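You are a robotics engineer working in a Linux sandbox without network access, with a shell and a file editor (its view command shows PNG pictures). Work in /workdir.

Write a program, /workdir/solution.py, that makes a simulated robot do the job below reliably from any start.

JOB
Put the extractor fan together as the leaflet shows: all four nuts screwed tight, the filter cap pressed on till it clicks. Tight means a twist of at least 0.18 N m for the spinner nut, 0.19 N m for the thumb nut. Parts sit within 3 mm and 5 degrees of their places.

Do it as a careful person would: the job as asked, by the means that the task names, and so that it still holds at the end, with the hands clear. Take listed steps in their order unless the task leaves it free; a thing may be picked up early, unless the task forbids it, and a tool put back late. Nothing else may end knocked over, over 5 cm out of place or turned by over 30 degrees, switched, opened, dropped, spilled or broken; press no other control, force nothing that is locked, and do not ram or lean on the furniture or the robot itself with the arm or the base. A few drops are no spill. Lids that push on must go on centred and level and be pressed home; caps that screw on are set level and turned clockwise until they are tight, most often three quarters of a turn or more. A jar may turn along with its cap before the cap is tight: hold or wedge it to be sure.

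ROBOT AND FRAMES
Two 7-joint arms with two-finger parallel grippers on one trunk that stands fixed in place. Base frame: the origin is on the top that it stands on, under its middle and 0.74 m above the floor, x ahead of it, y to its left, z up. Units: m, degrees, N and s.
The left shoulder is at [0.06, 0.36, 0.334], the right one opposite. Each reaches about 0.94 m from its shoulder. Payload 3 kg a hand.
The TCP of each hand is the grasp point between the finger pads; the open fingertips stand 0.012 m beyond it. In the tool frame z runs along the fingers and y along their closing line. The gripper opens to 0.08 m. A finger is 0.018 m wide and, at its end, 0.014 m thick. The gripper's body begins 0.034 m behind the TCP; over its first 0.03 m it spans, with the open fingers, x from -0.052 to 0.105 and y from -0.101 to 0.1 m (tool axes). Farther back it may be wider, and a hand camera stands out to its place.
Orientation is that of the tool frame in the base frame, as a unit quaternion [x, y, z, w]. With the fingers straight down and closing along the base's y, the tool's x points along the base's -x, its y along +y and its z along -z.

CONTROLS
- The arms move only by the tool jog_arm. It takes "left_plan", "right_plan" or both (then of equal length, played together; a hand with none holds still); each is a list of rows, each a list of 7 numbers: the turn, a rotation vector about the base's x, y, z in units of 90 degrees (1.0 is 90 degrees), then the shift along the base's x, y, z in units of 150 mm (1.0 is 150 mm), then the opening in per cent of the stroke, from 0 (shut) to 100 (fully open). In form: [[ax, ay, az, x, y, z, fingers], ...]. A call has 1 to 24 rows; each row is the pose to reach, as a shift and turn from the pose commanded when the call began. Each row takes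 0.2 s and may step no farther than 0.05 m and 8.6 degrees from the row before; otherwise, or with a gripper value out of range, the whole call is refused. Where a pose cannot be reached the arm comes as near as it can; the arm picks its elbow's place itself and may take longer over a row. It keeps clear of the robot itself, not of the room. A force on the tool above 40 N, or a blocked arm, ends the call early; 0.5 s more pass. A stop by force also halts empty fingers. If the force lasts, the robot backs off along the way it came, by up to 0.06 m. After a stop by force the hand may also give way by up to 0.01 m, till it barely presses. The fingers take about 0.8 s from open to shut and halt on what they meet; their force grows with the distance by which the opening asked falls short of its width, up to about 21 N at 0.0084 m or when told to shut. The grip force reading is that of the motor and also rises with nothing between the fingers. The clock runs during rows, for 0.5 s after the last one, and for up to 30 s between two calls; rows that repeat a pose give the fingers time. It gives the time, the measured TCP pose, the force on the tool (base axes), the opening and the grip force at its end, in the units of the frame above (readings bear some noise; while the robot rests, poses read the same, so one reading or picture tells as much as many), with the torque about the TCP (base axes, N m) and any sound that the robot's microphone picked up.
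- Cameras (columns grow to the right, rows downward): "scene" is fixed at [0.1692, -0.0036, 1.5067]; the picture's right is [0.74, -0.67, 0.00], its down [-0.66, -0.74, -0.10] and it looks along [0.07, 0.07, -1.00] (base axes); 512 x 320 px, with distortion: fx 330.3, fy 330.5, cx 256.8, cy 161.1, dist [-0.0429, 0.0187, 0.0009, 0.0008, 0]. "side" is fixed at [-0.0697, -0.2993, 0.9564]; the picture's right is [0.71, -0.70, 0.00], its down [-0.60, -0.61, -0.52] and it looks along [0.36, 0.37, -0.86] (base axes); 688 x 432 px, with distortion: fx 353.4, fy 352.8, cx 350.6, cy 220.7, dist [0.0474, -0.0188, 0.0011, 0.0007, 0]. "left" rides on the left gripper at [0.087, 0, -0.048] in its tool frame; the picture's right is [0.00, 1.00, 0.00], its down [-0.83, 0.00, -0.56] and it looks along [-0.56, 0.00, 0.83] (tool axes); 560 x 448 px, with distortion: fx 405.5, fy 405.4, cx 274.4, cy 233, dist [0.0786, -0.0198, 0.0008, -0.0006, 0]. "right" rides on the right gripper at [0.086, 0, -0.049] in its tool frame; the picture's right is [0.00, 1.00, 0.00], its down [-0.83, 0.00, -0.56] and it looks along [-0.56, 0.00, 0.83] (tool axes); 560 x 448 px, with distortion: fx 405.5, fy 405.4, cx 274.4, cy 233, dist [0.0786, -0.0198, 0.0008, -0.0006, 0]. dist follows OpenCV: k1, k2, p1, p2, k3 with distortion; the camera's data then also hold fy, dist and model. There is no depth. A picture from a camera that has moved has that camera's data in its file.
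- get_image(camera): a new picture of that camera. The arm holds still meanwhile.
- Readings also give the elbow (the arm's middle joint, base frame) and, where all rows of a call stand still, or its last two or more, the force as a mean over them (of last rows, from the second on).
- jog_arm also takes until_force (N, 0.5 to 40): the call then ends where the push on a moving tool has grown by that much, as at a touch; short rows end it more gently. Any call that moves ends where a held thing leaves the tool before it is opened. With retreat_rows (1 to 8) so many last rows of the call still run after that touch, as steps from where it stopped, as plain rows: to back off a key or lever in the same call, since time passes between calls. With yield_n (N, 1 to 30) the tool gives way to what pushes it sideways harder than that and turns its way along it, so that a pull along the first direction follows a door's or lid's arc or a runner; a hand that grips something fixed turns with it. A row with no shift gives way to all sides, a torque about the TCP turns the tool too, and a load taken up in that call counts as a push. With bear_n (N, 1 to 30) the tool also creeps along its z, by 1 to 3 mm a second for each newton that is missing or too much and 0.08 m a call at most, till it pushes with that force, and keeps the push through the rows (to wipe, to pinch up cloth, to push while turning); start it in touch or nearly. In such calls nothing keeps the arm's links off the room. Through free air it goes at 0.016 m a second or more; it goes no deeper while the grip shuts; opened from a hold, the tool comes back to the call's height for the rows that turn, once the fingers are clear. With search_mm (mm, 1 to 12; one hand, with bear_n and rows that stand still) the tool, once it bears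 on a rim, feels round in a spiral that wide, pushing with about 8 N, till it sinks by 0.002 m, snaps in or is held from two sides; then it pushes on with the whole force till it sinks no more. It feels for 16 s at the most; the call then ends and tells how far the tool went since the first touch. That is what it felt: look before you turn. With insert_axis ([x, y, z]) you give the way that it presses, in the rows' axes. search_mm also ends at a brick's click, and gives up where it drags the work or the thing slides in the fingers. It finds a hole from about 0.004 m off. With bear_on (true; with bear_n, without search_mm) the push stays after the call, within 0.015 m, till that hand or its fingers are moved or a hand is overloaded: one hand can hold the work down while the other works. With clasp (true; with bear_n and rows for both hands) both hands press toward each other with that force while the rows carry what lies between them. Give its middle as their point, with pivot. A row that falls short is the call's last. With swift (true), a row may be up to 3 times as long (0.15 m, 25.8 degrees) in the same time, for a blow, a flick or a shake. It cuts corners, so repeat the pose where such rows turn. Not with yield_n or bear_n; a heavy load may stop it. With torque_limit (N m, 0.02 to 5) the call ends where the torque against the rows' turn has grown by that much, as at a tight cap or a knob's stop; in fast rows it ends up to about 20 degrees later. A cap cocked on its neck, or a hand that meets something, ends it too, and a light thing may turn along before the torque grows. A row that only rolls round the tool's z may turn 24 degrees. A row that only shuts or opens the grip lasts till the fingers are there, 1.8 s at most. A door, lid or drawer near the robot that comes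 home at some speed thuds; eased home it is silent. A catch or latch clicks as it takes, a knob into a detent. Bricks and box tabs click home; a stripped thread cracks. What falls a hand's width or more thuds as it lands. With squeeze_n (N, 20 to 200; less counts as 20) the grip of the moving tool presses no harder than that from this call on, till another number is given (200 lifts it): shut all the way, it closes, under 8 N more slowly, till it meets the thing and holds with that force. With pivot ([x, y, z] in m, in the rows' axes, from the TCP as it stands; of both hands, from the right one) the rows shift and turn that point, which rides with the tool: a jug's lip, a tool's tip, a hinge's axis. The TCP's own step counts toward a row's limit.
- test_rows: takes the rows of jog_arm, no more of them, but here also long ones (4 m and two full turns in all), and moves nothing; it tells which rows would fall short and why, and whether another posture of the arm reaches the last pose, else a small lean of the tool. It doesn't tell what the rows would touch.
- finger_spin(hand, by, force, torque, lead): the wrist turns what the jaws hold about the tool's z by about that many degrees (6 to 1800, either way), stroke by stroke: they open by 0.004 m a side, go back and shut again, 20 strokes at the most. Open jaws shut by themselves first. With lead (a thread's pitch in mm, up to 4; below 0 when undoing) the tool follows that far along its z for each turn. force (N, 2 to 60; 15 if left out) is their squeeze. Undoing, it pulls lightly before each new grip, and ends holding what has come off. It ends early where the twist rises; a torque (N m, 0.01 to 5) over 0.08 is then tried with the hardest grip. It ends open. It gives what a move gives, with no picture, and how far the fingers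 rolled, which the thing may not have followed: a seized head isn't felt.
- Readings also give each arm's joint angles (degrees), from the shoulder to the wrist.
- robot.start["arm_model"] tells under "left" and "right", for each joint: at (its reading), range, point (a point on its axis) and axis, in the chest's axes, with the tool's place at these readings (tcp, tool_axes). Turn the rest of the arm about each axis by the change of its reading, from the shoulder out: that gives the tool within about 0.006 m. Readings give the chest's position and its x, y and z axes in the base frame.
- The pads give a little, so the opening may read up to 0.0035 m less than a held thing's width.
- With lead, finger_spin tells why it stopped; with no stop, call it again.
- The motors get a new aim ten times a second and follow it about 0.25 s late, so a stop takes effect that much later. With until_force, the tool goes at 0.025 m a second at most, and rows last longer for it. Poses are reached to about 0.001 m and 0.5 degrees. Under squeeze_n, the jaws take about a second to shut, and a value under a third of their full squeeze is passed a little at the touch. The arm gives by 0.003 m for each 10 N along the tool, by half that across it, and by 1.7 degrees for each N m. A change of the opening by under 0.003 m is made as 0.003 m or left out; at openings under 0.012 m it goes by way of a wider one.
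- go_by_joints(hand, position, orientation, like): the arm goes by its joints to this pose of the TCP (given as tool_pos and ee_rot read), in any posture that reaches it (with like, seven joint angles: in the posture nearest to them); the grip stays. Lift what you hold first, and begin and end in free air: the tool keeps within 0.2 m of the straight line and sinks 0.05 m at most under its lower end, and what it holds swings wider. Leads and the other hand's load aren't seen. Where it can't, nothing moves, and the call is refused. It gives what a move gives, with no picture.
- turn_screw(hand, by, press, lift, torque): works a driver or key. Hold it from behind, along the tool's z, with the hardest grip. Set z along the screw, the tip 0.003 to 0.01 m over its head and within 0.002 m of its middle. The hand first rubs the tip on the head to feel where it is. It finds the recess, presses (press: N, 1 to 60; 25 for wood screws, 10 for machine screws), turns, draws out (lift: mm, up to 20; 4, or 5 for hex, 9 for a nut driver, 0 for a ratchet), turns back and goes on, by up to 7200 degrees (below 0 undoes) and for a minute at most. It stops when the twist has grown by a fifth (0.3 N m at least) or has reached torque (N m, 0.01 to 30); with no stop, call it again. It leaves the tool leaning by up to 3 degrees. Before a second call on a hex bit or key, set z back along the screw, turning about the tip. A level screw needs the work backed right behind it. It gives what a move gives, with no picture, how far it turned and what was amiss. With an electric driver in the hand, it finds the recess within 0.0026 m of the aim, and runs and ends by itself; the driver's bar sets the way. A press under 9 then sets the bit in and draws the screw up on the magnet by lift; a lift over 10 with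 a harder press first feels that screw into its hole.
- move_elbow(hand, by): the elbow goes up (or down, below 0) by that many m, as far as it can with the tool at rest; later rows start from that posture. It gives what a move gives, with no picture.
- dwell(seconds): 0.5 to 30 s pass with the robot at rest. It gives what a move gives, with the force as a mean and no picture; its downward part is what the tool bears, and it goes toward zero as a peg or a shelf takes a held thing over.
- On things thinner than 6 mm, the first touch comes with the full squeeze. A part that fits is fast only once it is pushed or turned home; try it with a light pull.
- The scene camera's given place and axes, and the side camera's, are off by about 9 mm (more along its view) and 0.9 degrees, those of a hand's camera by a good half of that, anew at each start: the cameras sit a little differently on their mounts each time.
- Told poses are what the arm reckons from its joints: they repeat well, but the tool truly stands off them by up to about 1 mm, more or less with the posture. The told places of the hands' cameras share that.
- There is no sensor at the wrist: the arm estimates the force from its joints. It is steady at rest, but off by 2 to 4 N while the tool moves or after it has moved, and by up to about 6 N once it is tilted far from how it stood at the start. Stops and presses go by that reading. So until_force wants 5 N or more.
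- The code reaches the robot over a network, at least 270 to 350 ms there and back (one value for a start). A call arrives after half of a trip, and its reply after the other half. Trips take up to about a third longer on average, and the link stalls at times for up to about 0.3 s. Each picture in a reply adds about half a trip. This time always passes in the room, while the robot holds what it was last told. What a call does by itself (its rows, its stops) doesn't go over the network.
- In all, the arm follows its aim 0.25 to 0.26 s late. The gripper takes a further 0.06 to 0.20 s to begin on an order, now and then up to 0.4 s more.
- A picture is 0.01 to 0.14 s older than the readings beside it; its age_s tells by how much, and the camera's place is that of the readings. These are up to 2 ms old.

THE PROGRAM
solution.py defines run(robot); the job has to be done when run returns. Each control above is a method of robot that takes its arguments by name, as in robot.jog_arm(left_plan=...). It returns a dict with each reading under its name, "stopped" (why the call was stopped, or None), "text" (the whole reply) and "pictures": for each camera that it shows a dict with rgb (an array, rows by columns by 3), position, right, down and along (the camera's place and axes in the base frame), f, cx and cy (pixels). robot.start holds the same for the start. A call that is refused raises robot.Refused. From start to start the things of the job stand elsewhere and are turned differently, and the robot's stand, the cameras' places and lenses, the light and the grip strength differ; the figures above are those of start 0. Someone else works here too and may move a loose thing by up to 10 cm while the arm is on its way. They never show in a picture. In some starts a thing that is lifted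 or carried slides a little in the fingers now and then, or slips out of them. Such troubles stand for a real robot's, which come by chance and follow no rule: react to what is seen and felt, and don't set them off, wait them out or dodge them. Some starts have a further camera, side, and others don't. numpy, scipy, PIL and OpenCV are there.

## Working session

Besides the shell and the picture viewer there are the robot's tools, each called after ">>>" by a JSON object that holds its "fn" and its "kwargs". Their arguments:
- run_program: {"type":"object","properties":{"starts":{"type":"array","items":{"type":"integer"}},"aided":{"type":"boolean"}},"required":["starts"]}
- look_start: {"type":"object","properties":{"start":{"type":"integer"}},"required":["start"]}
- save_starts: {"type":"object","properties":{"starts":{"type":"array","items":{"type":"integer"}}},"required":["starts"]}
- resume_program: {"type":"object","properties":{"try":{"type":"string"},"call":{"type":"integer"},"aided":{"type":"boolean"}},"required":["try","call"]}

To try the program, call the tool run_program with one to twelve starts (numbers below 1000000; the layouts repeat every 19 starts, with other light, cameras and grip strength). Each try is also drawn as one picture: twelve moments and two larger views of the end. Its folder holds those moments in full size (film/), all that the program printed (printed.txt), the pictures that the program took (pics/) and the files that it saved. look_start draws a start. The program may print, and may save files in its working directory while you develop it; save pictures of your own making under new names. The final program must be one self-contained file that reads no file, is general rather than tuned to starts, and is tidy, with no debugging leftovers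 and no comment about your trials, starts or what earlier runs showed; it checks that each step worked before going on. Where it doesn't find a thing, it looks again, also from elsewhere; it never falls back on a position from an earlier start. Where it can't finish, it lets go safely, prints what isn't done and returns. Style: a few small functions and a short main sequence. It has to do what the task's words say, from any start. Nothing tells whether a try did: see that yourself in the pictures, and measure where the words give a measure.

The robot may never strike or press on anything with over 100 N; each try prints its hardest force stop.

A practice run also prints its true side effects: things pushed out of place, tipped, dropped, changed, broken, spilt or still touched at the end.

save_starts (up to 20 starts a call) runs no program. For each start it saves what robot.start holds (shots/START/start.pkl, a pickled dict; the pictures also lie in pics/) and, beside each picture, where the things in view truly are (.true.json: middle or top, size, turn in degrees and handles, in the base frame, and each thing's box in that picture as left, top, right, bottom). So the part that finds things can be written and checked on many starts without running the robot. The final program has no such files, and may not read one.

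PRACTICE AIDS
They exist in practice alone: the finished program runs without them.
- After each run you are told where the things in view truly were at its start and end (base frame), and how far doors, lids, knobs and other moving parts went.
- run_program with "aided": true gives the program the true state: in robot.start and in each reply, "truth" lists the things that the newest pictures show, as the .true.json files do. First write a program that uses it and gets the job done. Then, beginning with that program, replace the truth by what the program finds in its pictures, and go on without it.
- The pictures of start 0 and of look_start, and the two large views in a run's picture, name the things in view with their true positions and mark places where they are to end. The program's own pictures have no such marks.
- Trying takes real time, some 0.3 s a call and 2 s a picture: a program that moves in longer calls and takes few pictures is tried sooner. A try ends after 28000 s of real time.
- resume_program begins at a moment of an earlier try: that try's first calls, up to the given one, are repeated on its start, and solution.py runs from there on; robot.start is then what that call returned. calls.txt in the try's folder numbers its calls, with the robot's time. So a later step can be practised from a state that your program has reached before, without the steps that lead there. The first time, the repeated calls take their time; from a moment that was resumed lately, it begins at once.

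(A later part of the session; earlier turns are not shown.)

```bash
cd /workdir; python3 -c "
import cv2,numpy as np
f=lambda n:cv2.rotate(cv2.imread(f'runs/002_start0/pics/{n:03d}_left.png'),cv2.ROTATE_180)
cv2.imwrite('tmp/a.png',cv2.resize(f(3),None,fx=2,fy=2,interpolation=cv2.INTER_CUBIC))
cv2.imwrite('tmp/b.png',np.vstack([np.hstack([f(6),f(8),f(10)]),np.hstack([f(13),f(17),f(15)])]))
"
```

```text
(no output)
```

View /workdir/tmp/a.png

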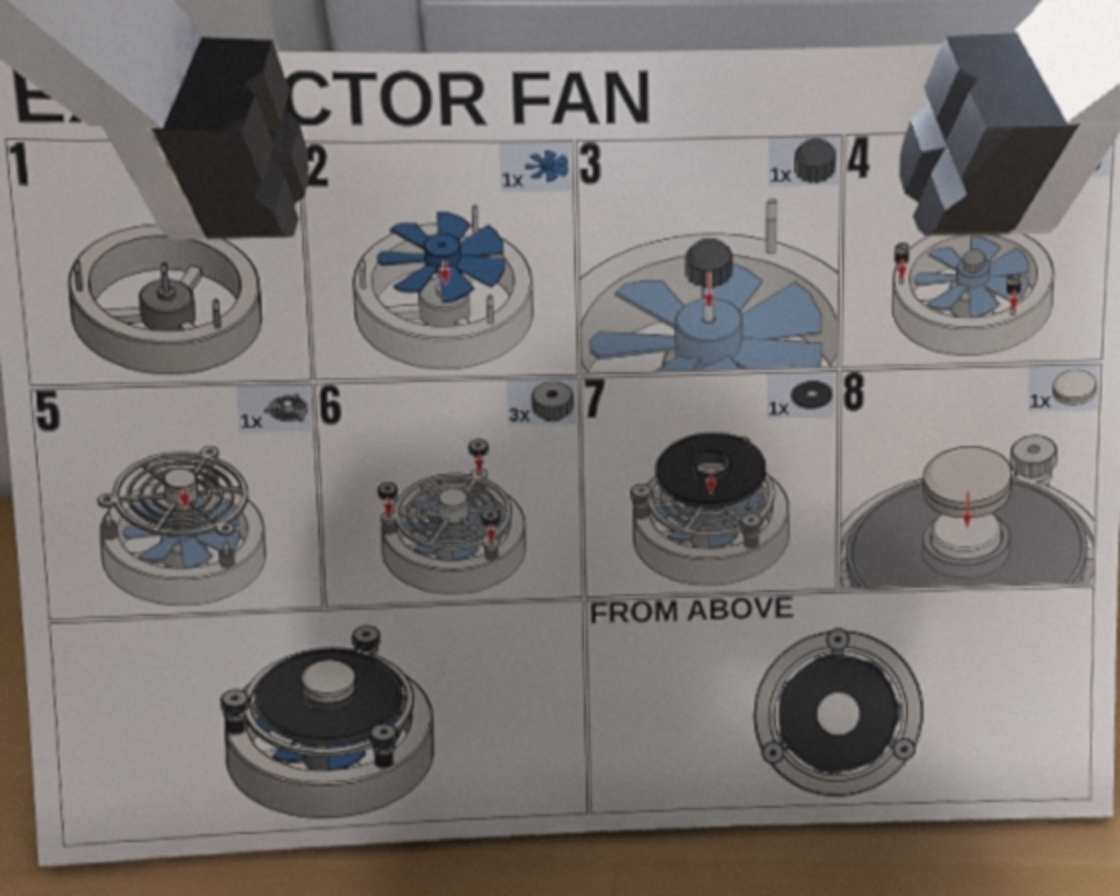

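View /workdir/tmp/b.png

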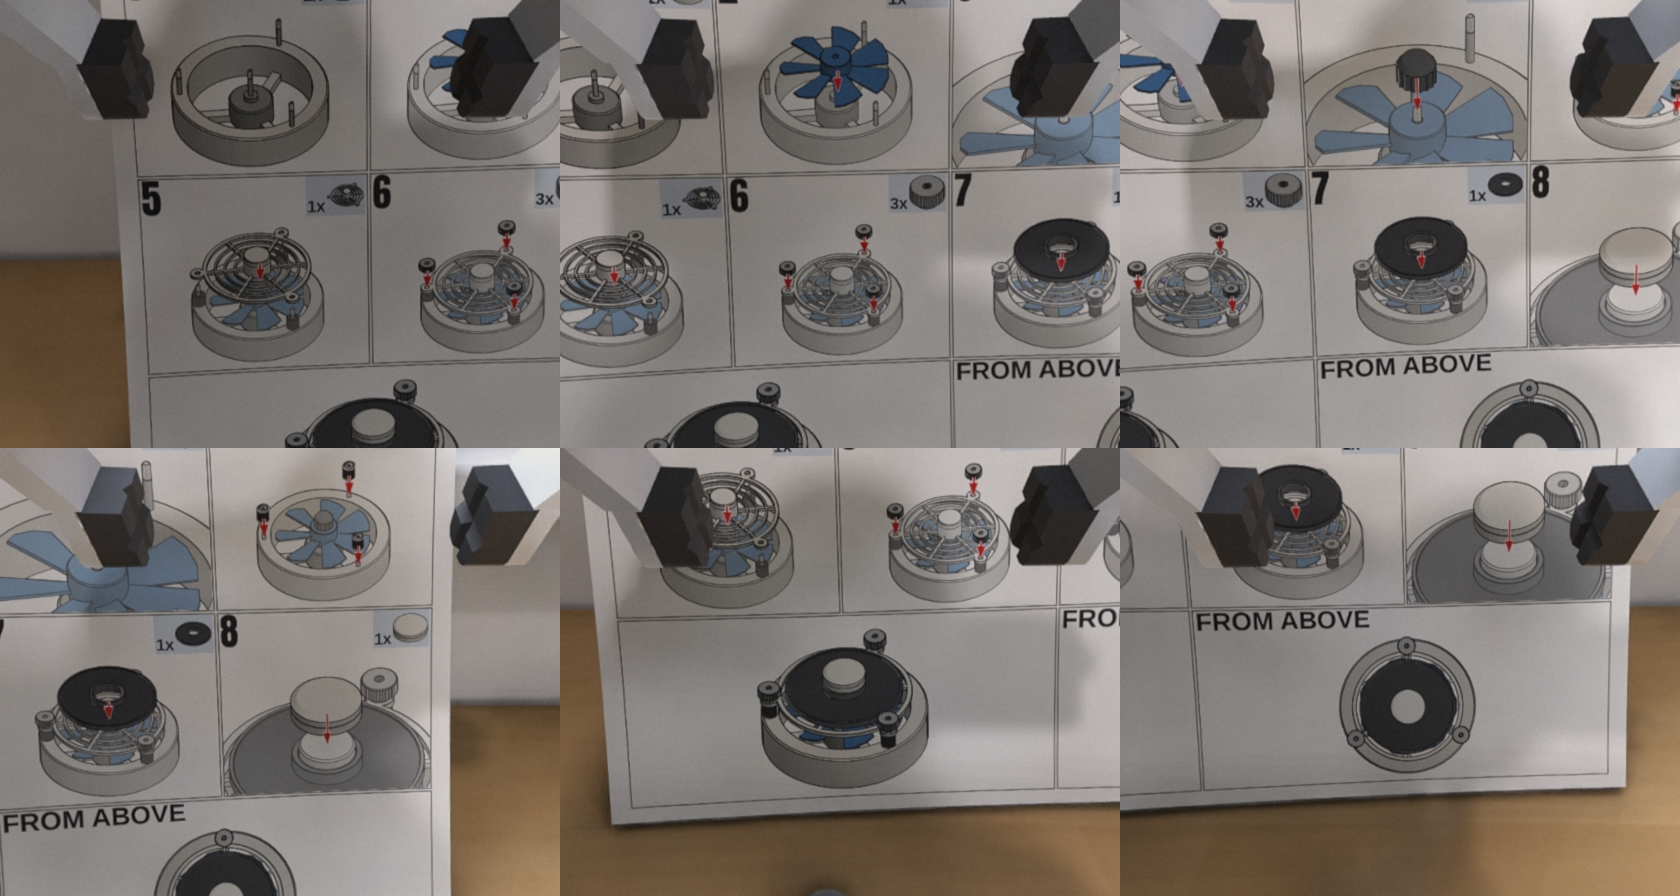

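View /workdir/runs/002_start0/film.png

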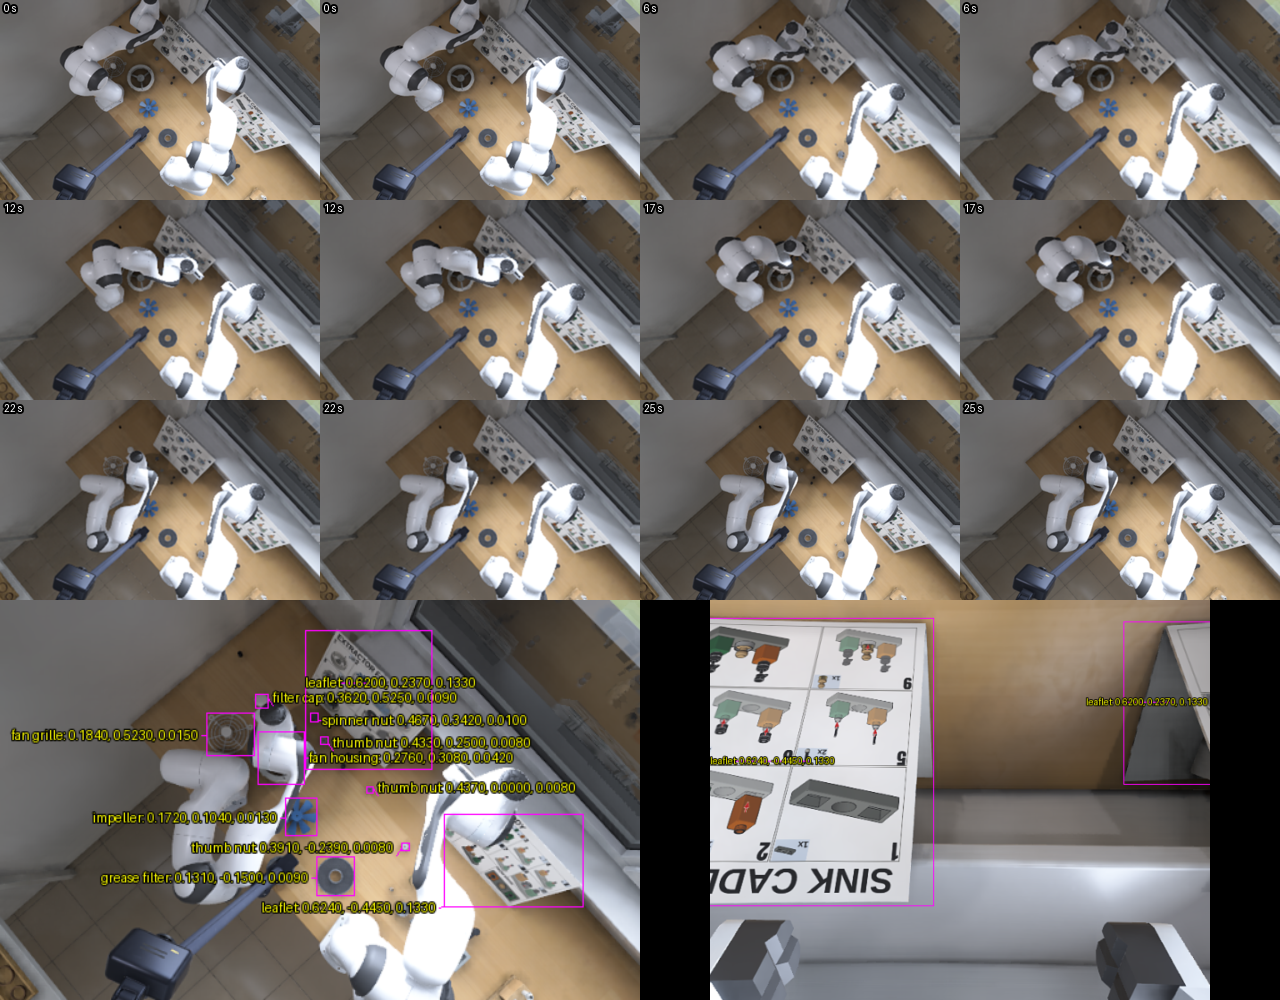

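```bash
cd /workdir; cat > tmp/kin0.py <<'EOF'
import numpy as np, pickle
from scipy.spatial.transform import Rotation as R
np.set_printoptions(precision=4,suppress=True,linewidth=160)
def fk(m,q):
    Rm=np.eye(3); t=np.zeros(3); P=[];A=[]
    for i in range(7):
        a=np.array(m['axis'][i]); a/=np.linalg.norm(a); p=np.array(m['point'][i])
        P.append(Rm@p+t); A.append(Rm@a)
        r=R.from_rotvec(a*np.radians(q[i]-m['at'][i])).as_matrix()
        t=Rm@(p-r@p)+t; Rm=Rm@r
    return np.array(P),np.array(A),Rm@np.array(m['tcp'])+t,Rm@np.array(m['tool_axes']).T
for s in (0,2,15):
  st=pickle.load(open(f'shots/{s}/start.pkl','rb'))
  for side in ('left','right'):
    m=st['arm_model'][side]
    P,A,t,Rm=fk(m,np.zeros(7)); print(s,side); print(np.hstack([P,A]) if s==0 else '',t,Rm.ravel())
EOF
python3 tmp/kin0.py
```

```text
0 left
[[ 0.06    0.36    0.      0.      0.     -1.    ]
 [ 0.06    0.36    0.      0.0001  1.      0.    ]
 [ 0.0601  0.36    0.316  -0.      0.     -1.    ]
 [ 0.1425  0.36    0.316  -0.      1.     -0.    ]
 [ 0.06    0.36    0.6999 -0.     -0.     -1.    ]
 [ 0.06    0.36    0.6999 -0.      1.     -0.0001]
 [-0.028   0.36    0.8069 -0.     -0.0001 -1.    ]] [-0.028   0.3601  0.9069] [ 1.      0.0001  0.     -0.0001  1.      0.0001 -0.     -0.0001  1.    ]
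0 right
[[ 0.06   -0.36    0.      0.      0.      1.    ]
 [ 0.06   -0.36    0.     -0.0001  1.      0.    ]
 [ 0.0599 -0.36    0.316  -0.     -0.      1.    ]
 [ 0.1425 -0.36    0.316  -0.0001  1.      0.    ]
 [ 0.0599 -0.36    0.7    -0.0001  0.      1.    ]
 [ 0.0599 -0.36    0.7    -0.0001  1.     -0.    ]
 [-0.0281 -0.36    0.807  -0.     -0.      1.    ]] [-0.0281 -0.36    0.907 ] [ 1.     -0.0001 -0.      0.0001  1.     -0.      0.      0.      1.    ]
2 left
 [-0.028   0.3599  0.907 ] [ 1.      0.0001 -0.0001 -0.0001  1.     -0.      0.0001  0.      1.    ]
2 right
 [-0.028  -0.36    0.9069] [ 1.  0.  0. -0.  1.  0. -0. -0.  1.]
15 left
 [-0.028   0.36    0.9071] [ 1.      0.0001 -0.0001 -0.0001  1.     -0.0001  0.0001  0.0001  1.    ]
15 right
 [-0.0279 -0.36    0.907 ] [ 1.     -0.0003 -0.      0.0003  1.      0.      0.     -0.      1.    ]
```

```bash
cd /workdir; mkdir -p dev; cat > dev/kin.py <<'EOF'
import numpy as np
from scipy.spatial.transform import Rotation as R
np.set_printoptions(precision=4,suppress=True,linewidth=160)
def rot(axis, a):
    a = np.asarray(a, float); c, s = np.cos(a), np.sin(a)
    m = np.zeros(a.shape + (3, 3)); i, j = (axis + 1) % 3, (axis + 2) % 3
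    m[..., axis, axis] = 1; m[..., i, i] = c; m[..., j, j] = c; m[..., i, j] = -s; m[..., j, i] = s
    return m
UP=np.array([0.0825,0,0.316]); FORE=np.array([-0.0825,0,0.384]); HAND=np.array([-0.088,0,0.207])
LO=np.radians([-164,-99,-164,6,-164,-33,-209]); HI=np.radians([164,99,164,174,164,179,119])
SH={'left':np.array([0.06,0.36,0.334]),'right':np.array([0.06,-0.36,0.334])}
SG={'left':np.array([-1,1,-1,1,-1,1,-1]),'right':np.ones(7)}
def down(yaw):
    "yaw: direction (deg) from the TCP in which the camera lies"
    return rot(2,np.radians(yaw))@np.diag([1.,-1,-1])
def fk(side,q):
    q=np.radians(q)*SG[side]
    R2=rot(2,q[...,0])@rot(1,q[...,1]);R3=R2@rot(2,q[...,2]); R4=R3@rot(1,q[...,3]); R5=R4@rot(2,q[...,4]);R6=R5@rot(1,q[...,5])
    E=SH[side]+R3@UP; W=E+R4@FORE
    return E,W,W+R6@HAND,R6@rot(2,q[...,6]),R3,R5,R6
def ik(side,p,Rm,step=3):
    q7=np.radians(np.arange(-209,119.1,step))*SG[side][6]
    R6=Rm@rot(2,-q7); v=p-R6@HAND-SH[side]
    a,b=np.linalg.norm(UP),np.linalg.norm(FORE)
    c=((v**2).sum(1)-a*a-b*b)/(2*a*b)
    with np.errstate(invalid='ignore'):
        q4=np.arccos(c)+np.arctan2(UP[0],UP[2])-np.arctan2(FORE[0],FORE[2])
        v4=rot(1,-q4)@UP+FORE; v6=np.einsum('nji,nj->ni',R6,v)
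        s5=np.arcsin(-v6[:,1]/v4[:,0])
    out=[]
    for q5 in (s5,np.pi-s5):
        q6=np.arctan2(np.cos(q5)*v4[:,0],v4[:,2])-np.arctan2(v6[:,0],v6[:,2])
        R3=R6@rot(1,-q6)@rot(2,-q5)@rot(1,-q4)
        for s in (1,-1):
            q1=np.arctan2(s*R3[:,1,2],s*R3[:,0,2]); q2=s*np.arccos(np.clip(R3[:,2,2],-1,1)); q3=np.arctan2(s*R3[:,2,1],-s*R3[:,2,0])
            q=np.stack([q1,q2,q3,q4,q5,q6],1); q=(q+np.pi)%(2*np.pi)-np.pi
            out.append(np.c_[q,q7]*SG[side])
    q=np.vstack(out); q=q[((q>=LO)&(q<=HI)).all(1)]
    return np.degrees(q)
if __name__=='__main__':
    for q,side in (([-11.0, -11.5, 0.2, 134.4, 0.1, 57.1, -10.9],'left'),([22.0, 18.9, 4.5, 98.3, -1.7, 62.9, 27.1],'right'),([-40.6, -87.8, 65.7, 173.8, 65.8, 90.3, -35.1],'left')):
        E,W,p,Rm=fk(side,np.array(q))[:4]; print(E,p,Rm.ravel()); Q=ik(side,p,Rm); print(len(Q),Q[np.argmin(np.abs(Q-q).sum(1))], np.abs(fk(side,Q)[2]-p).max())
    for z in (0.02,0.1,0.2):
      for r in (0.15,0.18,0.2,0.22,0.25,0.28,0.3,0.35,0.45,0.7,0.75,0.78,0.8):
        best=None
        for yaw in range(0,360,30):
            Q=ik('right',np.array([0.06+r,-0.36,z]),down(yaw),2)
            if len(Q):
                m=np.minimum(Q-np.degrees(LO),np.degrees(HI)-Q).min(1); i=m.argmax()
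                if best is None or m[i]>best[0]: best=(m[i].round(1),yaw,Q[i].round(),fk('right',Q[i])[0]-[0.06,-0.36,0],fk('right',Q[i])[1]-[0.06,-0.36,0])
        print(z,r,*(best or ['-']))
EOF
python3 dev/kin.py
```

```text
[0.0776 0.3631 0.6601] [0.5247 0.4485 0.3138] [-1.      0.0007  0.0001  0.0007  1.     -0.0008 -0.0001 -0.0008 -1.    ]
68 [-11.5632 -11.5009   0.7443 134.3999   0.2293  57.1003 -11.    ] 6.661338147750939e-16
[ 0.2246 -0.2865  0.6063] [ 0.642  -0.0766  0.2975] [-1.      0.0012 -0.0001  0.0012  1.     -0.0012  0.0001 -0.0012 -1.    ]
49 [18.5531 19.029   8.4065 98.2888 -3.1321 62.9427 28.    ] 6.661338147750939e-16
[-0.1298  0.0983  0.3801] [0.3005 0.3065 0.2096] [-1.      0.0026  0.0027  0.0026  1.     -0.0022 -0.0027 -0.0021 -1.    ]
6 [-40.4737 -87.5443  65.5986 173.8228  65.6739  90.0457 -35.    ] 2.220446049250313e-16
0.02 0.15 6.7 0 [ -19.   16.    5.  167. -157.    4.  -37.] [ 0.1596 -0.0473  0.615 ] [ 0.2203 -0.053   0.227 ]
0.02 0.18 11.0 0 [ -14.   17.    0.  163. -152.    0.  -41.] [ 0.1677 -0.0402  0.6114] [ 0.2464 -0.0577  0.227 ]
0.02 0.2 13.9 330 [  9.  18.   3. 160. 149.  -2.  73.] [0.1741 0.0333 0.6083] [0.2644 0.06   0.227 ]
0.02 0.22 16.9 330 [  -5.   19.   -7.  157. -146.   -4.  -15.] [ 0.181  -0.0254  0.6047] [ 0.2822 -0.0622  0.227 ]
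0.02 0.25 21.4 0 [   2.   22.  -14.  153. -141.   -8.  -49.] [ 0.1916 -0.0117  0.5982] [ 0.3077 -0.0664  0.227 ]
0.02 0.28 20.9 0 [   8.   25.  -18.  147. -142.  -12.  -45.] [0.2044 0.0044 0.5887] [ 0.3422 -0.0622  0.227 ]
0.02 0.3 18.4 0 [  11.   27.  -19.  143. -145.  -15.  -41.] [0.2127 0.0126 0.5815] [ 0.3664 -0.0577  0.227 ]
0.02 0.35 21.2 0 [ -78.   42.   59.  153.  -87.   35. -121.] [ 0.1182 -0.2258  0.5382] [ 0.3047 -0.0754  0.227 ]
0.02 0.45 36.9 330 [-68.  50.  57. 137. -78.  41. -99.] [ 0.1651 -0.2239  0.5052] [ 0.3946 -0.0684  0.227 ]
0.02 0.7 47.2 330 [   1.   52.   -1.   88.    2.   41. -151.] [0.2993 0.0044 0.4646] [0.612  0.0015 0.227 ]
0.02 0.75 37.8 120 [ 1. 61. -2. 69.  2. 49. 59.] [0.3166 0.0045 0.414 ] [0.662  0.0015 0.227 ]
0.02 0.78 29.4 0 [  -1.   70.    2.   53.   -3.   57. -179.] [ 0.3249 -0.004   0.3667] [ 0.692  -0.0015  0.227 ]
0.02 0.8 -
0.1 0.15 3.5 330 [ 126.    8. -136.  170. -160.  -16.    1.] [0.0562 0.0202 0.6551] [ 0.227  -0.0427  0.307 ]
0.1 0.18 8.1 0 [  95.    8. -105.  166. -154.  -18.  -35.] [0.0776 0.0282 0.65  ] [ 0.2521 -0.0505  0.307 ]
0.1 0.2 11.3 330 [  78.    9.  -88.  163. -152.  -19.   -7.] [0.0913 0.0332 0.6458] [ 0.2703 -0.053   0.307 ]
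0.1 0.22 12.4 330 [  65.   10.  -75.  159. -151.  -21.   -7.] [0.1045 0.0367 0.6412] [ 0.2903 -0.053   0.307 ]
0.1 0.25 10.6 0 [  49.   12.  -58.  153. -153.  -22.  -33.] [0.1236 0.0371 0.634 ] [ 0.3238 -0.0479  0.307 ]
0.1 0.28 8.6 330 [  38.   14.  -45.  147. -155.  -24.    1.] [0.1419 0.0368 0.6259] [ 0.357  -0.0427  0.307 ]
0.1 0.3 7.5 330 [ 112.   51.  -89.  166.   80.   52. -201.] [-0.0146  0.2593  0.532 ] [0.2446 0.0684 0.307 ]
0.1 0.35 16.6 330 [-103.   69.   85.  157.  -86.   69.  -97.] [ 0.0148 -0.308   0.4415] [ 0.297  -0.0703  0.307 ]
0.1 0.45 33.8 330 [ -85.   60.   79.  140.  -77.   61. -101.] [ 0.1056 -0.2736  0.4778] [ 0.3923 -0.0664  0.307 ]
0.1 0.7 56.1 330 [  -2.   43.    2.   90.   -2.   47. -149.] [ 0.2754 -0.0049  0.5094] [ 0.612  -0.0015  0.307 ]
0.1 0.75 46.5 330 [  -2.   52.    2.   73.   -2.   55. -149.] [ 0.3008 -0.0048  0.4612] [ 0.662  -0.0015  0.307 ]
0.1 0.78 38.6 330 [   1.   60.   -3.   58.    3.   61. -151.] [0.3154 0.0045 0.4185] [0.692  0.0015 0.307 ]
0.1 0.8 30.1 120 [-1. 69.  3. 43. -3. 69. 61.] [ 0.3245 -0.0034  0.3709] [ 0.712  -0.0015  0.307 ]
0.2 0.15 -
0.2 0.18 -
0.2 0.2 -
0.2 0.22 -
0.2 0.25 1.1 330 [ 122.   98. -108.  173.   73.  100. -201.] [-0.1022  0.3098  0.3183] [0.1946 0.0684 0.407 ]
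0.2 0.28 5.9 0 [-118.   89.  108.  168.  -73.   93. -129.] [-0.0771 -0.316   0.3634] [ 0.2246 -0.0684  0.407 ]
0.2 0.3 9.1 0 [-115.   85.  107.  165.  -72.   90. -129.] [-0.0583 -0.3174  0.3843] [ 0.2446 -0.0684  0.407 ]
0.2 0.35 17.5 0 [-106.   80.  104.  157.  -73.   86. -129.] [-0.0089 -0.3177  0.4093] [ 0.2946 -0.0684  0.407 ]
0.2 0.45 34.0 0 [ -93.   60.   96.  140.  -66.   71. -135.] [ 0.0696 -0.2739  0.4976] [ 0.3878 -0.0622  0.407 ]
0.2 0.7 64.8 150 [ 2. 34. -3. 89.  2. 57. 29.] [0.2458 0.0054 0.549 ] [0.612  0.0015 0.407 ]
0.2 0.75 54.4 120 [ 2. 45. -3. 71.  2. 64. 59.] [0.2807 0.0052 0.5009] [0.662  0.0015 0.407 ]
0.2 0.78 45.8 120 [ 2. 53. -3. 56.  3. 71. 59.] [0.3025 0.0046 0.4571] [0.692  0.0015 0.407 ]
0.2 0.8 32.3 120 [ 2. 63. -4. 38.  4. 79. 59.] [0.3193 0.003  0.4027] [0.712  0.0015 0.407 ]
```

```bash
cd /workdir; cat > dev/base.py <<'EOF'
class Arm:
    def __init__(s, robot, side):
        s.r=robot; s.side=side; s.read(robot.start); s.open=s.rep[side+'_opening']/0.08*100
    def read(s, rep):
        s.rep=rep; s.p=np.array(rep[s.side+'_tool_pos']); s.R=R.from_quat(rep[s.side+'_ee_rot']).as_matrix(); s.q=np.array(rep[s.side+'_joint angles'])
    def show(s,tag):
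        r=s.rep; print(s.side,tag,'t',r['t'],s.p,'stop:',r['stopped'],'q',s.q,'F',r[s.side+'_ft_force'],'M',r[s.side+'_moment'],'open',r[s.side+'_opening'],r[s.side+'_finger_force'])
    def go(s,p,Rm=None,step=0.045,**kw):
        Rm=s.R if Rm is None else Rm
        while True:
            d=np.array(p)-s.p; rv=R.from_matrix(Rm@s.R.T).as_rotvec()
            n=max(1,int(np.ceil(max(np.linalg.norm(d)/step,np.degrees(np.linalg.norm(rv))/8))))
            m=min(n,24)
            rows=[[*(rv*(i/n)/(np.pi/2)),*(d*(i/n)/0.15),s.open] for i in range(1,m+1)]
            s.read(s.r.jog_arm(**{s.side+'_plan':[list(map(float,r)) for r in rows]},**kw))
            s.show(f'go {np.round(p,4)}')
            if n<=24 or s.rep['stopped']: return
    def grip(s,w,**kw):
        s.open=w/0.08*100
        s.read(s.r.jog_arm(**{s.side+'_plan':[[0,0,0,0,0,0,s.open]]},**kw)); s.show('grip')
    def jgo(s,p,Rm,like=None):
        Q=ik(s.side,np.array(p),Rm,2)
        if not len(Q): print('no ik',p); return False
        m=np.minimum(Q-np.degrees(LO),np.degrees(HI)-Q).min(1)
        ref=s.q if like is None else np.array(like)
        c=np.abs(Q-ref)@[1,1,1,1,1,1,.3]+np.maximum(0,15-m)*20
        q=Q[c.argmin()]
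        try:
            s.read(s.r.go_by_joints(hand=s.side,position=[float(x) for x in p],orientation=[float(x) for x in R.from_matrix(Rm).as_quat()],like=[float(x) for x in q]))
        except s.r.Refused as e:
            print('refused',p,q.round(),e); return False
        s.show(f'jgo {np.round(p,4)} {q.round()}'); return True
    def pic(s):
        return s.r.get_image(camera=s.side)['pictures'][s.side]
def viewpose(target,yaw,dist,pitch=0):
    "tool pose whose camera looks at target from dist"
    Rm=down(yaw)@rot(1,np.radians(pitch))
    cam=np.array(target)-dist*Rm@np.array([-0.5625,0,0.8268])
    return cam-Rm@np.array([0.087,0,-0.048]),Rm
def things(robot,name):
    return [np.array(t['centre']) for t in robot.start['truth'] if t['name']==name]
EOF
cat > dev/e1.py <<'EOF'
def run(robot):
    print(robot.start['truth'])
    L=Arm(robot,'left'); A=Arm(robot,'right')
    L.jgo([0.35,0.62,0.25],down(180))
    print(L.rep['text'])
    H=np.array([0.276,0.308,0.04])
    A.jgo([0.35,0.1,0.35],down(-90))
    for yaw,dist,pitch in [(-90,0.27,0),(-30,0.27,0),(-150,0.27,0),(-90,0.25,33),(-90,0.22,-25)]:
        A.jgo(*viewpose(H,yaw,dist,pitch)); A.pic()
    A.jgo([0.3,0.1,0.25],down(-90))
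    for T,d in [((0.172,0.104,0.013),0.2),((0.437,0.0,0.008),0.125),((0.422,0.13,0.01),0.125)]:
      for yaw,pitch in [(-90,0),(-90,-25)]:
        A.jgo(*viewpose(T,yaw,d+(0.04 if pitch else 0),pitch)); A.pic()
    A.jgo([0.35,-0.1,0.25],down(0))
    for yaw,pitch in [(30,0),(30,-25)]:
        A.jgo(*viewpose((0.131,-0.15,0.009),yaw,0.22,pitch)); A.pic()
    for T,d,yaw in [((0.184,0.523,0.015),0.23,45),((0.362,0.525,0.009),0.135,90),((0.467,0.342,0.01),0.135,150)]:
      for pitch in (0,-25):
        L.jgo(*viewpose(T,yaw,d+(0.03 if pitch else 0),pitch)); L.pic()
      L.jgo([0.38,0.55,0.2],down(90))
    for z in (0.14,0.1,0.06):
        L.jgo([0.184,0.523,z],down(53),like=[-53,18,0,160,150,0,0])
EOF
cat dev/kin.py | sed '/^if __name__/,$d' > dev/k.py; cat dev/k.py dev/base.py dev/e1.py > solution.py
```

```text
(no output)
```

>>> {"fn": "run_program", "kwargs": {"starts": [0], "aided": true}}

```text
start 0: the program ran to its end; ended at 99 s after 47 calls; force stops 0; side effects: none; picture: runs/003_start0/film.png
truly, at the start (base frame, m): fan housing middle [0.276, 0.308, 0.042], turned -93.0 degrees; impeller middle [0.172, 0.104, 0.013], turned -100.0 degrees; rubber sleeve middle [0.422, 0.13, 0.01], turned -8.0 degrees; rubber sleeve middle [0.463, 0.149, 0.01], turned -143.0 degrees; rubber sleeve middle [0.422, 0.716, 0.01], turned -76.0 degrees; fan grille middle [0.184, 0.523, 0.015], turned 4.0 degrees; grease filter middle [0.131, -0.15, 0.009], turned 94.0 degrees; spinner nut middle [0.467, 0.342, 0.01], turned -79.0 degrees; thumb nut middle [0.433, 0.25, 0.008], turned -68.0 degrees; thumb nut middle [0.391, -0.239, 0.008], turned 111.0 degrees; thumb nut middle [0.437, 0.0, 0.008], turned -39.0 degrees; filter cap middle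 [0.362, 0.525, 0.009], turned 105.0 degrees; leaflet middle [0.62, 0.237, 0.133], turned -88.0 degrees; leaflet middle [0.624, -0.445, 0.133], turned -90.0 degrees
truly, at the end (base frame, m): fan housing middle [0.276, 0.308, 0.042], turned -93.0 degrees; impeller middle [0.172, 0.104, 0.013], turned -100.0 degrees; rubber sleeve middle [0.422, 0.13, 0.01], turned -8.0 degrees; rubber sleeve middle [0.463, 0.149, 0.01], turned -143.0 degrees; rubber sleeve middle [0.422, 0.716, 0.01], turned -76.0 degrees; fan grille middle [0.184, 0.523, 0.015], turned 4.0 degrees; grease filter middle [0.131, -0.15, 0.009], turned 94.0 degrees; spinner nut middle [0.467, 0.342, 0.01], turned -79.0 degrees; thumb nut middle [0.433, 0.25, 0.008], turned -68.0 degrees; thumb nut middle [0.391, -0.239, 0.008], turned 111.0 degrees; thumb nut middle [0.437, 0.0, 0.008], turned -39.0 degrees; filter cap middle [0.362, 0.525, 0.009], turned 105.0 degrees; pot brush middle [0.335, -0.355, 0.041], turned -180.0 degrees; brush cup middle [0.23, -0.39, 0.024], turned -180.0 degrees; pump collar middle [0.355, -0.465, 0.015], turned 180.0 degrees
[ 26.8 -10.7 -71.3 153.2 160.2 -31.8  17.8] F [-0.2, 1.0, -2.4] M [0.04, 0.22, -0.16] open 0.08 0.1
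left jgo [0.2719 0.6109 0.1413] [  23.   -8.  -73.  152.  -11.   57. -175.] t 64.1 [0.2717 0.6105 0.1409] stop: None q [  22.1   -7.9  -72.3  151.5  -11.    56.7 -175.4] F [1.1, 1.1, -2.2] M [-0.15, 0.35, -0.06] open 0.08 0.1
left jgo [0.38 0.55 0.2 ] [ 22. -29. -57. 158. -35.  45. -95.] t 67.5 [0.3802 0.5499 0.2001] stop: None q [ 20.8 -28.4 -56.1 157.8 -34.2  44.5 -95.9] F [-1.5, -0.2, -1.0] M [-0.05, -0.07, -0.08] open 0.08 0.2
left jgo [0.362  0.5139 0.0726] [  58.  -40. -104.  159.  -78.   40.  -65.] t 69.8 [0.3621 0.5137 0.0724] stop: None q [  58.5  -39.1 -103.8  159.   -77.6   38.7  -65. ] F [0.7, 0.9, -0.5] M [-0.06, 0.35, -0.06] open 0.08 0.0
left jgo [0.362  0.5676 0.0867] [  56.  -39. -108.  150.  -32.   43. -111.] t 72.4 [0.3617 0.5669 0.0865] stop: None q [  55.5  -40.7 -107.5  149.5  -33.1   43.9 -110.2] F [-1.1, 0.4, -1.4] M [-0.11, -0.05, -0.07] open 0.08 0.0
left jgo [0.38 0.55 0.2 ] [ 33. -41. -69. 156. -49.  53. -85.] t 75.1 [0.38   0.55   0.1999] stop: None q [ 32.  -39.1 -67.7 156.2 -47.6  52.3 -86.2] F [0.0, 0.6, -3.3] M [-0.08, 0.19, -0.05] open 0.08 0.2
left jgo [0.4766 0.3365 0.0736] [ 103.  -42. -110.  146.  -71.   42.   21.] t 78.6 [0.4765 0.3366 0.0733] stop: None q [ 102.9  -41.9 -110.7  146.1  -70.5   41.4   20.7] F [-0.3, 1.0, -1.2] M [-0.09, 0.24, 0.06] open 0.08 0.1
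left jgo [0.4301 0.3633 0.0877] [  81.  -44. -113.  157. -112.   17.   39.] t 81.1 [0.4303 0.3628 0.088 ] stop: None q [  79.8  -46.1 -112.   157.4 -111.    19.6   37.2] F [-0.9, -0.5, -2.2] M [0.22, -0.02, -0.03] open 0.08 0.1
left jgo [0.38 0.55 0.2 ] [ 37. -47. -72. 155. -55.  59. -81.] t 85.4 [0.3797 0.5507 0.2003] stop: None q [ 35.6 -45.4 -71.2 155.6 -53.5  56.9 -82. ] F [-0.7, -1.1, -1.9] M [0.11, 0.07, -0.13] open 0.08 0.1
left jgo [0.184 0.523 0.14 ] [ 12. -12. -56. 161. 158. -27.  29.] t 91.4 [0.1837 0.5229 0.1398] stop: None q [ 12.8 -12.6 -56.5 161.5 156.4 -27.5  30.9] F [-0.4, -0.4, -1.5] M [0.06, 0.16, -0.02] open 0.08 0.2
left jgo [0.184 0.523 0.1  ] [-127.    9.   85.  162.  152.  -19.   37.] t 96.3 [0.184  0.5225 0.0997] stop: None q [-126.2    8.8   83.6  161.7  152.2  -19.5   36.6] F [-0.7, 0.0, -3.7] M [-0.07, 0.11, -0.03] open 0.08 0.0
left jgo [0.184 0.523 0.06 ] [-71.  11.  29. 161. 151. -11.  39.] t 99.0 [0.1839 0.5229 0.06  ] stop: None q [-75.   11.2  33.6 161.3 147.6 -11.2  43.3] F [-0.2, -0.5, -1.2] M [0.13, 0.07, -0.07] open 0.08 0.0
```

```bash
cd /workdir; head -c 5000 runs/003_start0/printed.txt | cut -c1-260 | tail -32; ls runs/003_start0/pics/*.png | xargs -n1 basename | tr '\n' ' '; cat > dev/mont.py <<'EOF'
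import sys,cv2,numpy as np,glob,os
def mont(files,out,cols=3,scale=1.0,crop=None):
    ims=[]
    for f in files:
        im=cv2.imread(f) if isinstance(f,str) else f
        if crop: im=im[crop[1]:crop[3],crop[0]:crop[2]]
        im=cv2.resize(im,None,fx=scale,fy=scale,interpolation=cv2.INTER_CUBIC if scale>1 else cv2.INTER_AREA)
        if isinstance(f,str): cv2.putText(im,os.path.basename(f)[:-4],(3,14),0,0.5,(0,255,255),1)
        ims.append(im)
    h=max(i.shape[0] for i in ims); w=max(i.shape[1] for i in ims)
    ims=[cv2.copyMakeBorder(i,0,h-i.shape[0],0,w-i.shape[1],0) for i in ims]
    while len(ims)%cols: ims.append(np.zeros_like(ims[0]))
    cv2.imwrite(out,np.vstack([np.hstack(ims[i:i+cols]) for i in range(0,len(ims),cols)]))
if __name__=='__main__':
    mont(sys.argv[4:],sys.argv[1],int(sys.argv[2]),float(sys.argv[3]))
EOF
python3 - <<'EOF'
import sys; sys.path.insert(0,'dev')
from mont import *
f=[x for x in sorted(glob.glob('runs/003_start0/pics/*.png')) if '/000_' not in x]
mont(f[:6],'tmp/a.png',3); mont(f[6:],'tmp/b.png',5,1,(120,100,430,360))
EOF
```

```text
left jgo [0.35 0.62 0.25] [-40. -21.  -2. 154.  -1.  47. -41.] t 1.8 [0.3496 0.6199 0.2503] stop: None q [-37.9 -21.1  -4.1 154.   -1.9  47.1 -40.4] F [-1.3, -0.7, -0.8] M [0.06, -0.01, -0.1] open 0.08 0.0
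t: 1.8
left_tool_pos: [0.3496, 0.6199, 0.2503]
left_ee_rot: [0.0, 1.0, 0.0, 0.001]
left_ft_force: [-1.3, -0.7, -0.8]
left_moment: [0.06, -0.01, -0.1]
left_opening: 0.08
left_finger_force: 0.0
left_joint angles: [-37.9, -21.1, -4.1, 154.0, -1.9, 47.1, -40.4]
left_elbow: [0.0272, 0.342, 0.6581]
right_tool_pos: [0.6418, -0.0754, 0.2976]
right_ee_rot: [-0.001, 1.0, 0.0, 0.0]
right_ft_force: [0.3, 0.1, -0.1]
right_moment: [-0.05, 0.01, 0.07]
right_opening: 0.08
right_finger_force: 0.1
right_joint angles: [22.0, 18.9, 4.5, 98.3, -1.7, 62.9, 27.1]
right_elbow: [0.2251, -0.2859, 0.606]
chest position: [0.0002, -0.0, 0.3343]
chest axes: [[1.0, 0.0002, 0.0], [-0.0002, 1.0, 0.0], [0.0, 0.0, 1.0]]
right jgo [0.35 0.1  0.35] [ 24.  -2.  34. 118.   1.  64. -33.] t 4.2 [0.3498 0.1    0.3504] stop: None q [ 33.1  -1.7  24.5 117.6   0.5  63.8 -32.6] F [-0.3, 0.1, -0.4] M [0.14, -0.23, 0.01] open 0.08 0.0
right jgo [0.276  0.2431 0.2152] [ 47.  25.  26. 105. -14.  53. -11.] t 6.0 [0.2758 0.244  0.2146] stop: None q [ 45.7  25.7  27.4 104.4 -14.6  53.6 -10.4] F [-0.2, 0.2, -0.4] M [-0.02, -0.09, 0.11] open 0.08 0.1
right jgo [0.3322 0.2756 0.2152] [ 44.  35.  27.  91. -18.  59. -73.] t 9.0 [0.3324 0.276  0.215 ] stop: None q [ 43.8  35.1  28.4  90.3 -18.6  59.5 -72.7] F [-1.1, 0.2, -0.1] M [0.03, -0.25, 0.15] open 0.08 0.1
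refused [0.2198 0.2756 0.2152] [ 48.  29.  32. 101. -18.  55.  57.] it found no way there; nothing moved
no ik [0.276  0.3495 0.2023]
right jgo [0.276  0.2181 0.1458] [ 34.  27.  32. 128. -17.   7. -13.] t 13.2 [0.2759 0.2176 0.1457] stop: None q [ 34.2  26.6  32.1 128.3 -16.6   6.6 -13.2] F [-0.2, 0.0, -0.3] M [-0.07, 0.05, -0.07] open 0.08 0.1
right jgo [0.3  0.1  0.25] [ 32.   1.  30. 130.  -1.  49. -27.] t 15.7 [0.3003 0.1001 0.2505] stop: None q [ 31.1   1.1  31.4 130.4  -0.8  48.5 -26.9] F [-0.9, 0.9, 0.3] M [-0.08, -0.19, -0.05] open 0.08 0.0
right jgo [0.172  0.0785 0.1304] [ 44.   7.  30. 147.  -7.  28.  -9.] t 17.2 [0.172  0.0777 0.1306] stop: None q [ 43.9   6.7  30.7 146.7  -7.5  27.8  -9. ] F [-0.8, 0.8, -0.1] M [-0.13, -0.05, 0.13] open 0.08 0.0
right jgo [ 0.172  -0.0031  0.1291] [  33.   -2.   51.  158.  110.    4. -115.] t 21.5 [ 0.1717 -0.0034  0.1291] stop: None q [  35.3   -1.9   48.5  157.7  110.3    4.2 -115.5] F [-1.2, 1.5, -0.5] M [-0.33, 0.18, 0.08] open 0.08 0.1
right jgo [0.437  0.0167 0.0634] [ 36.  26.   8. 130.  -9.  25. -39.] t 25.8 [0.4369 0.0168 0.0634] stop: None q [ 35.1  25.6   8.9 130.   -9.4  25.  -38.4] F [-0.4, 0.1, -0.8] M [-0.05, 0.18, 0.07] open 0.08 0.0
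right jgo [ 0.437  -0.0426  0.0857] [  29.   18.   12.  140.   69.   16. -115.] t 29.2 [ 0.4371 -0.0424  0.0854] stop: None q [  26.8   17.9   14.9  140.    67.8   15.6 -114.5] F [0.9, 0.5, 1.0] M [-0.18, 0.32, 0.1] open 0.08 0.1
right jgo [0.422  0.1467 0.0653] [ 42.  36.  13. 110. -13.  35. -27
000_left.png 000_right.png 000_scene.png 000_side.png 005_right.png 007_right.png 009_right.png 010_right.png 013_right.png 016_right.png 019_right.png 021_right.png 024_right.png 026_right.png 029_right.png 033_right.png 036_right.png 039_left.png 042_left.png 046_left.png 048_left.png 052_left.png 055_left.png 
```

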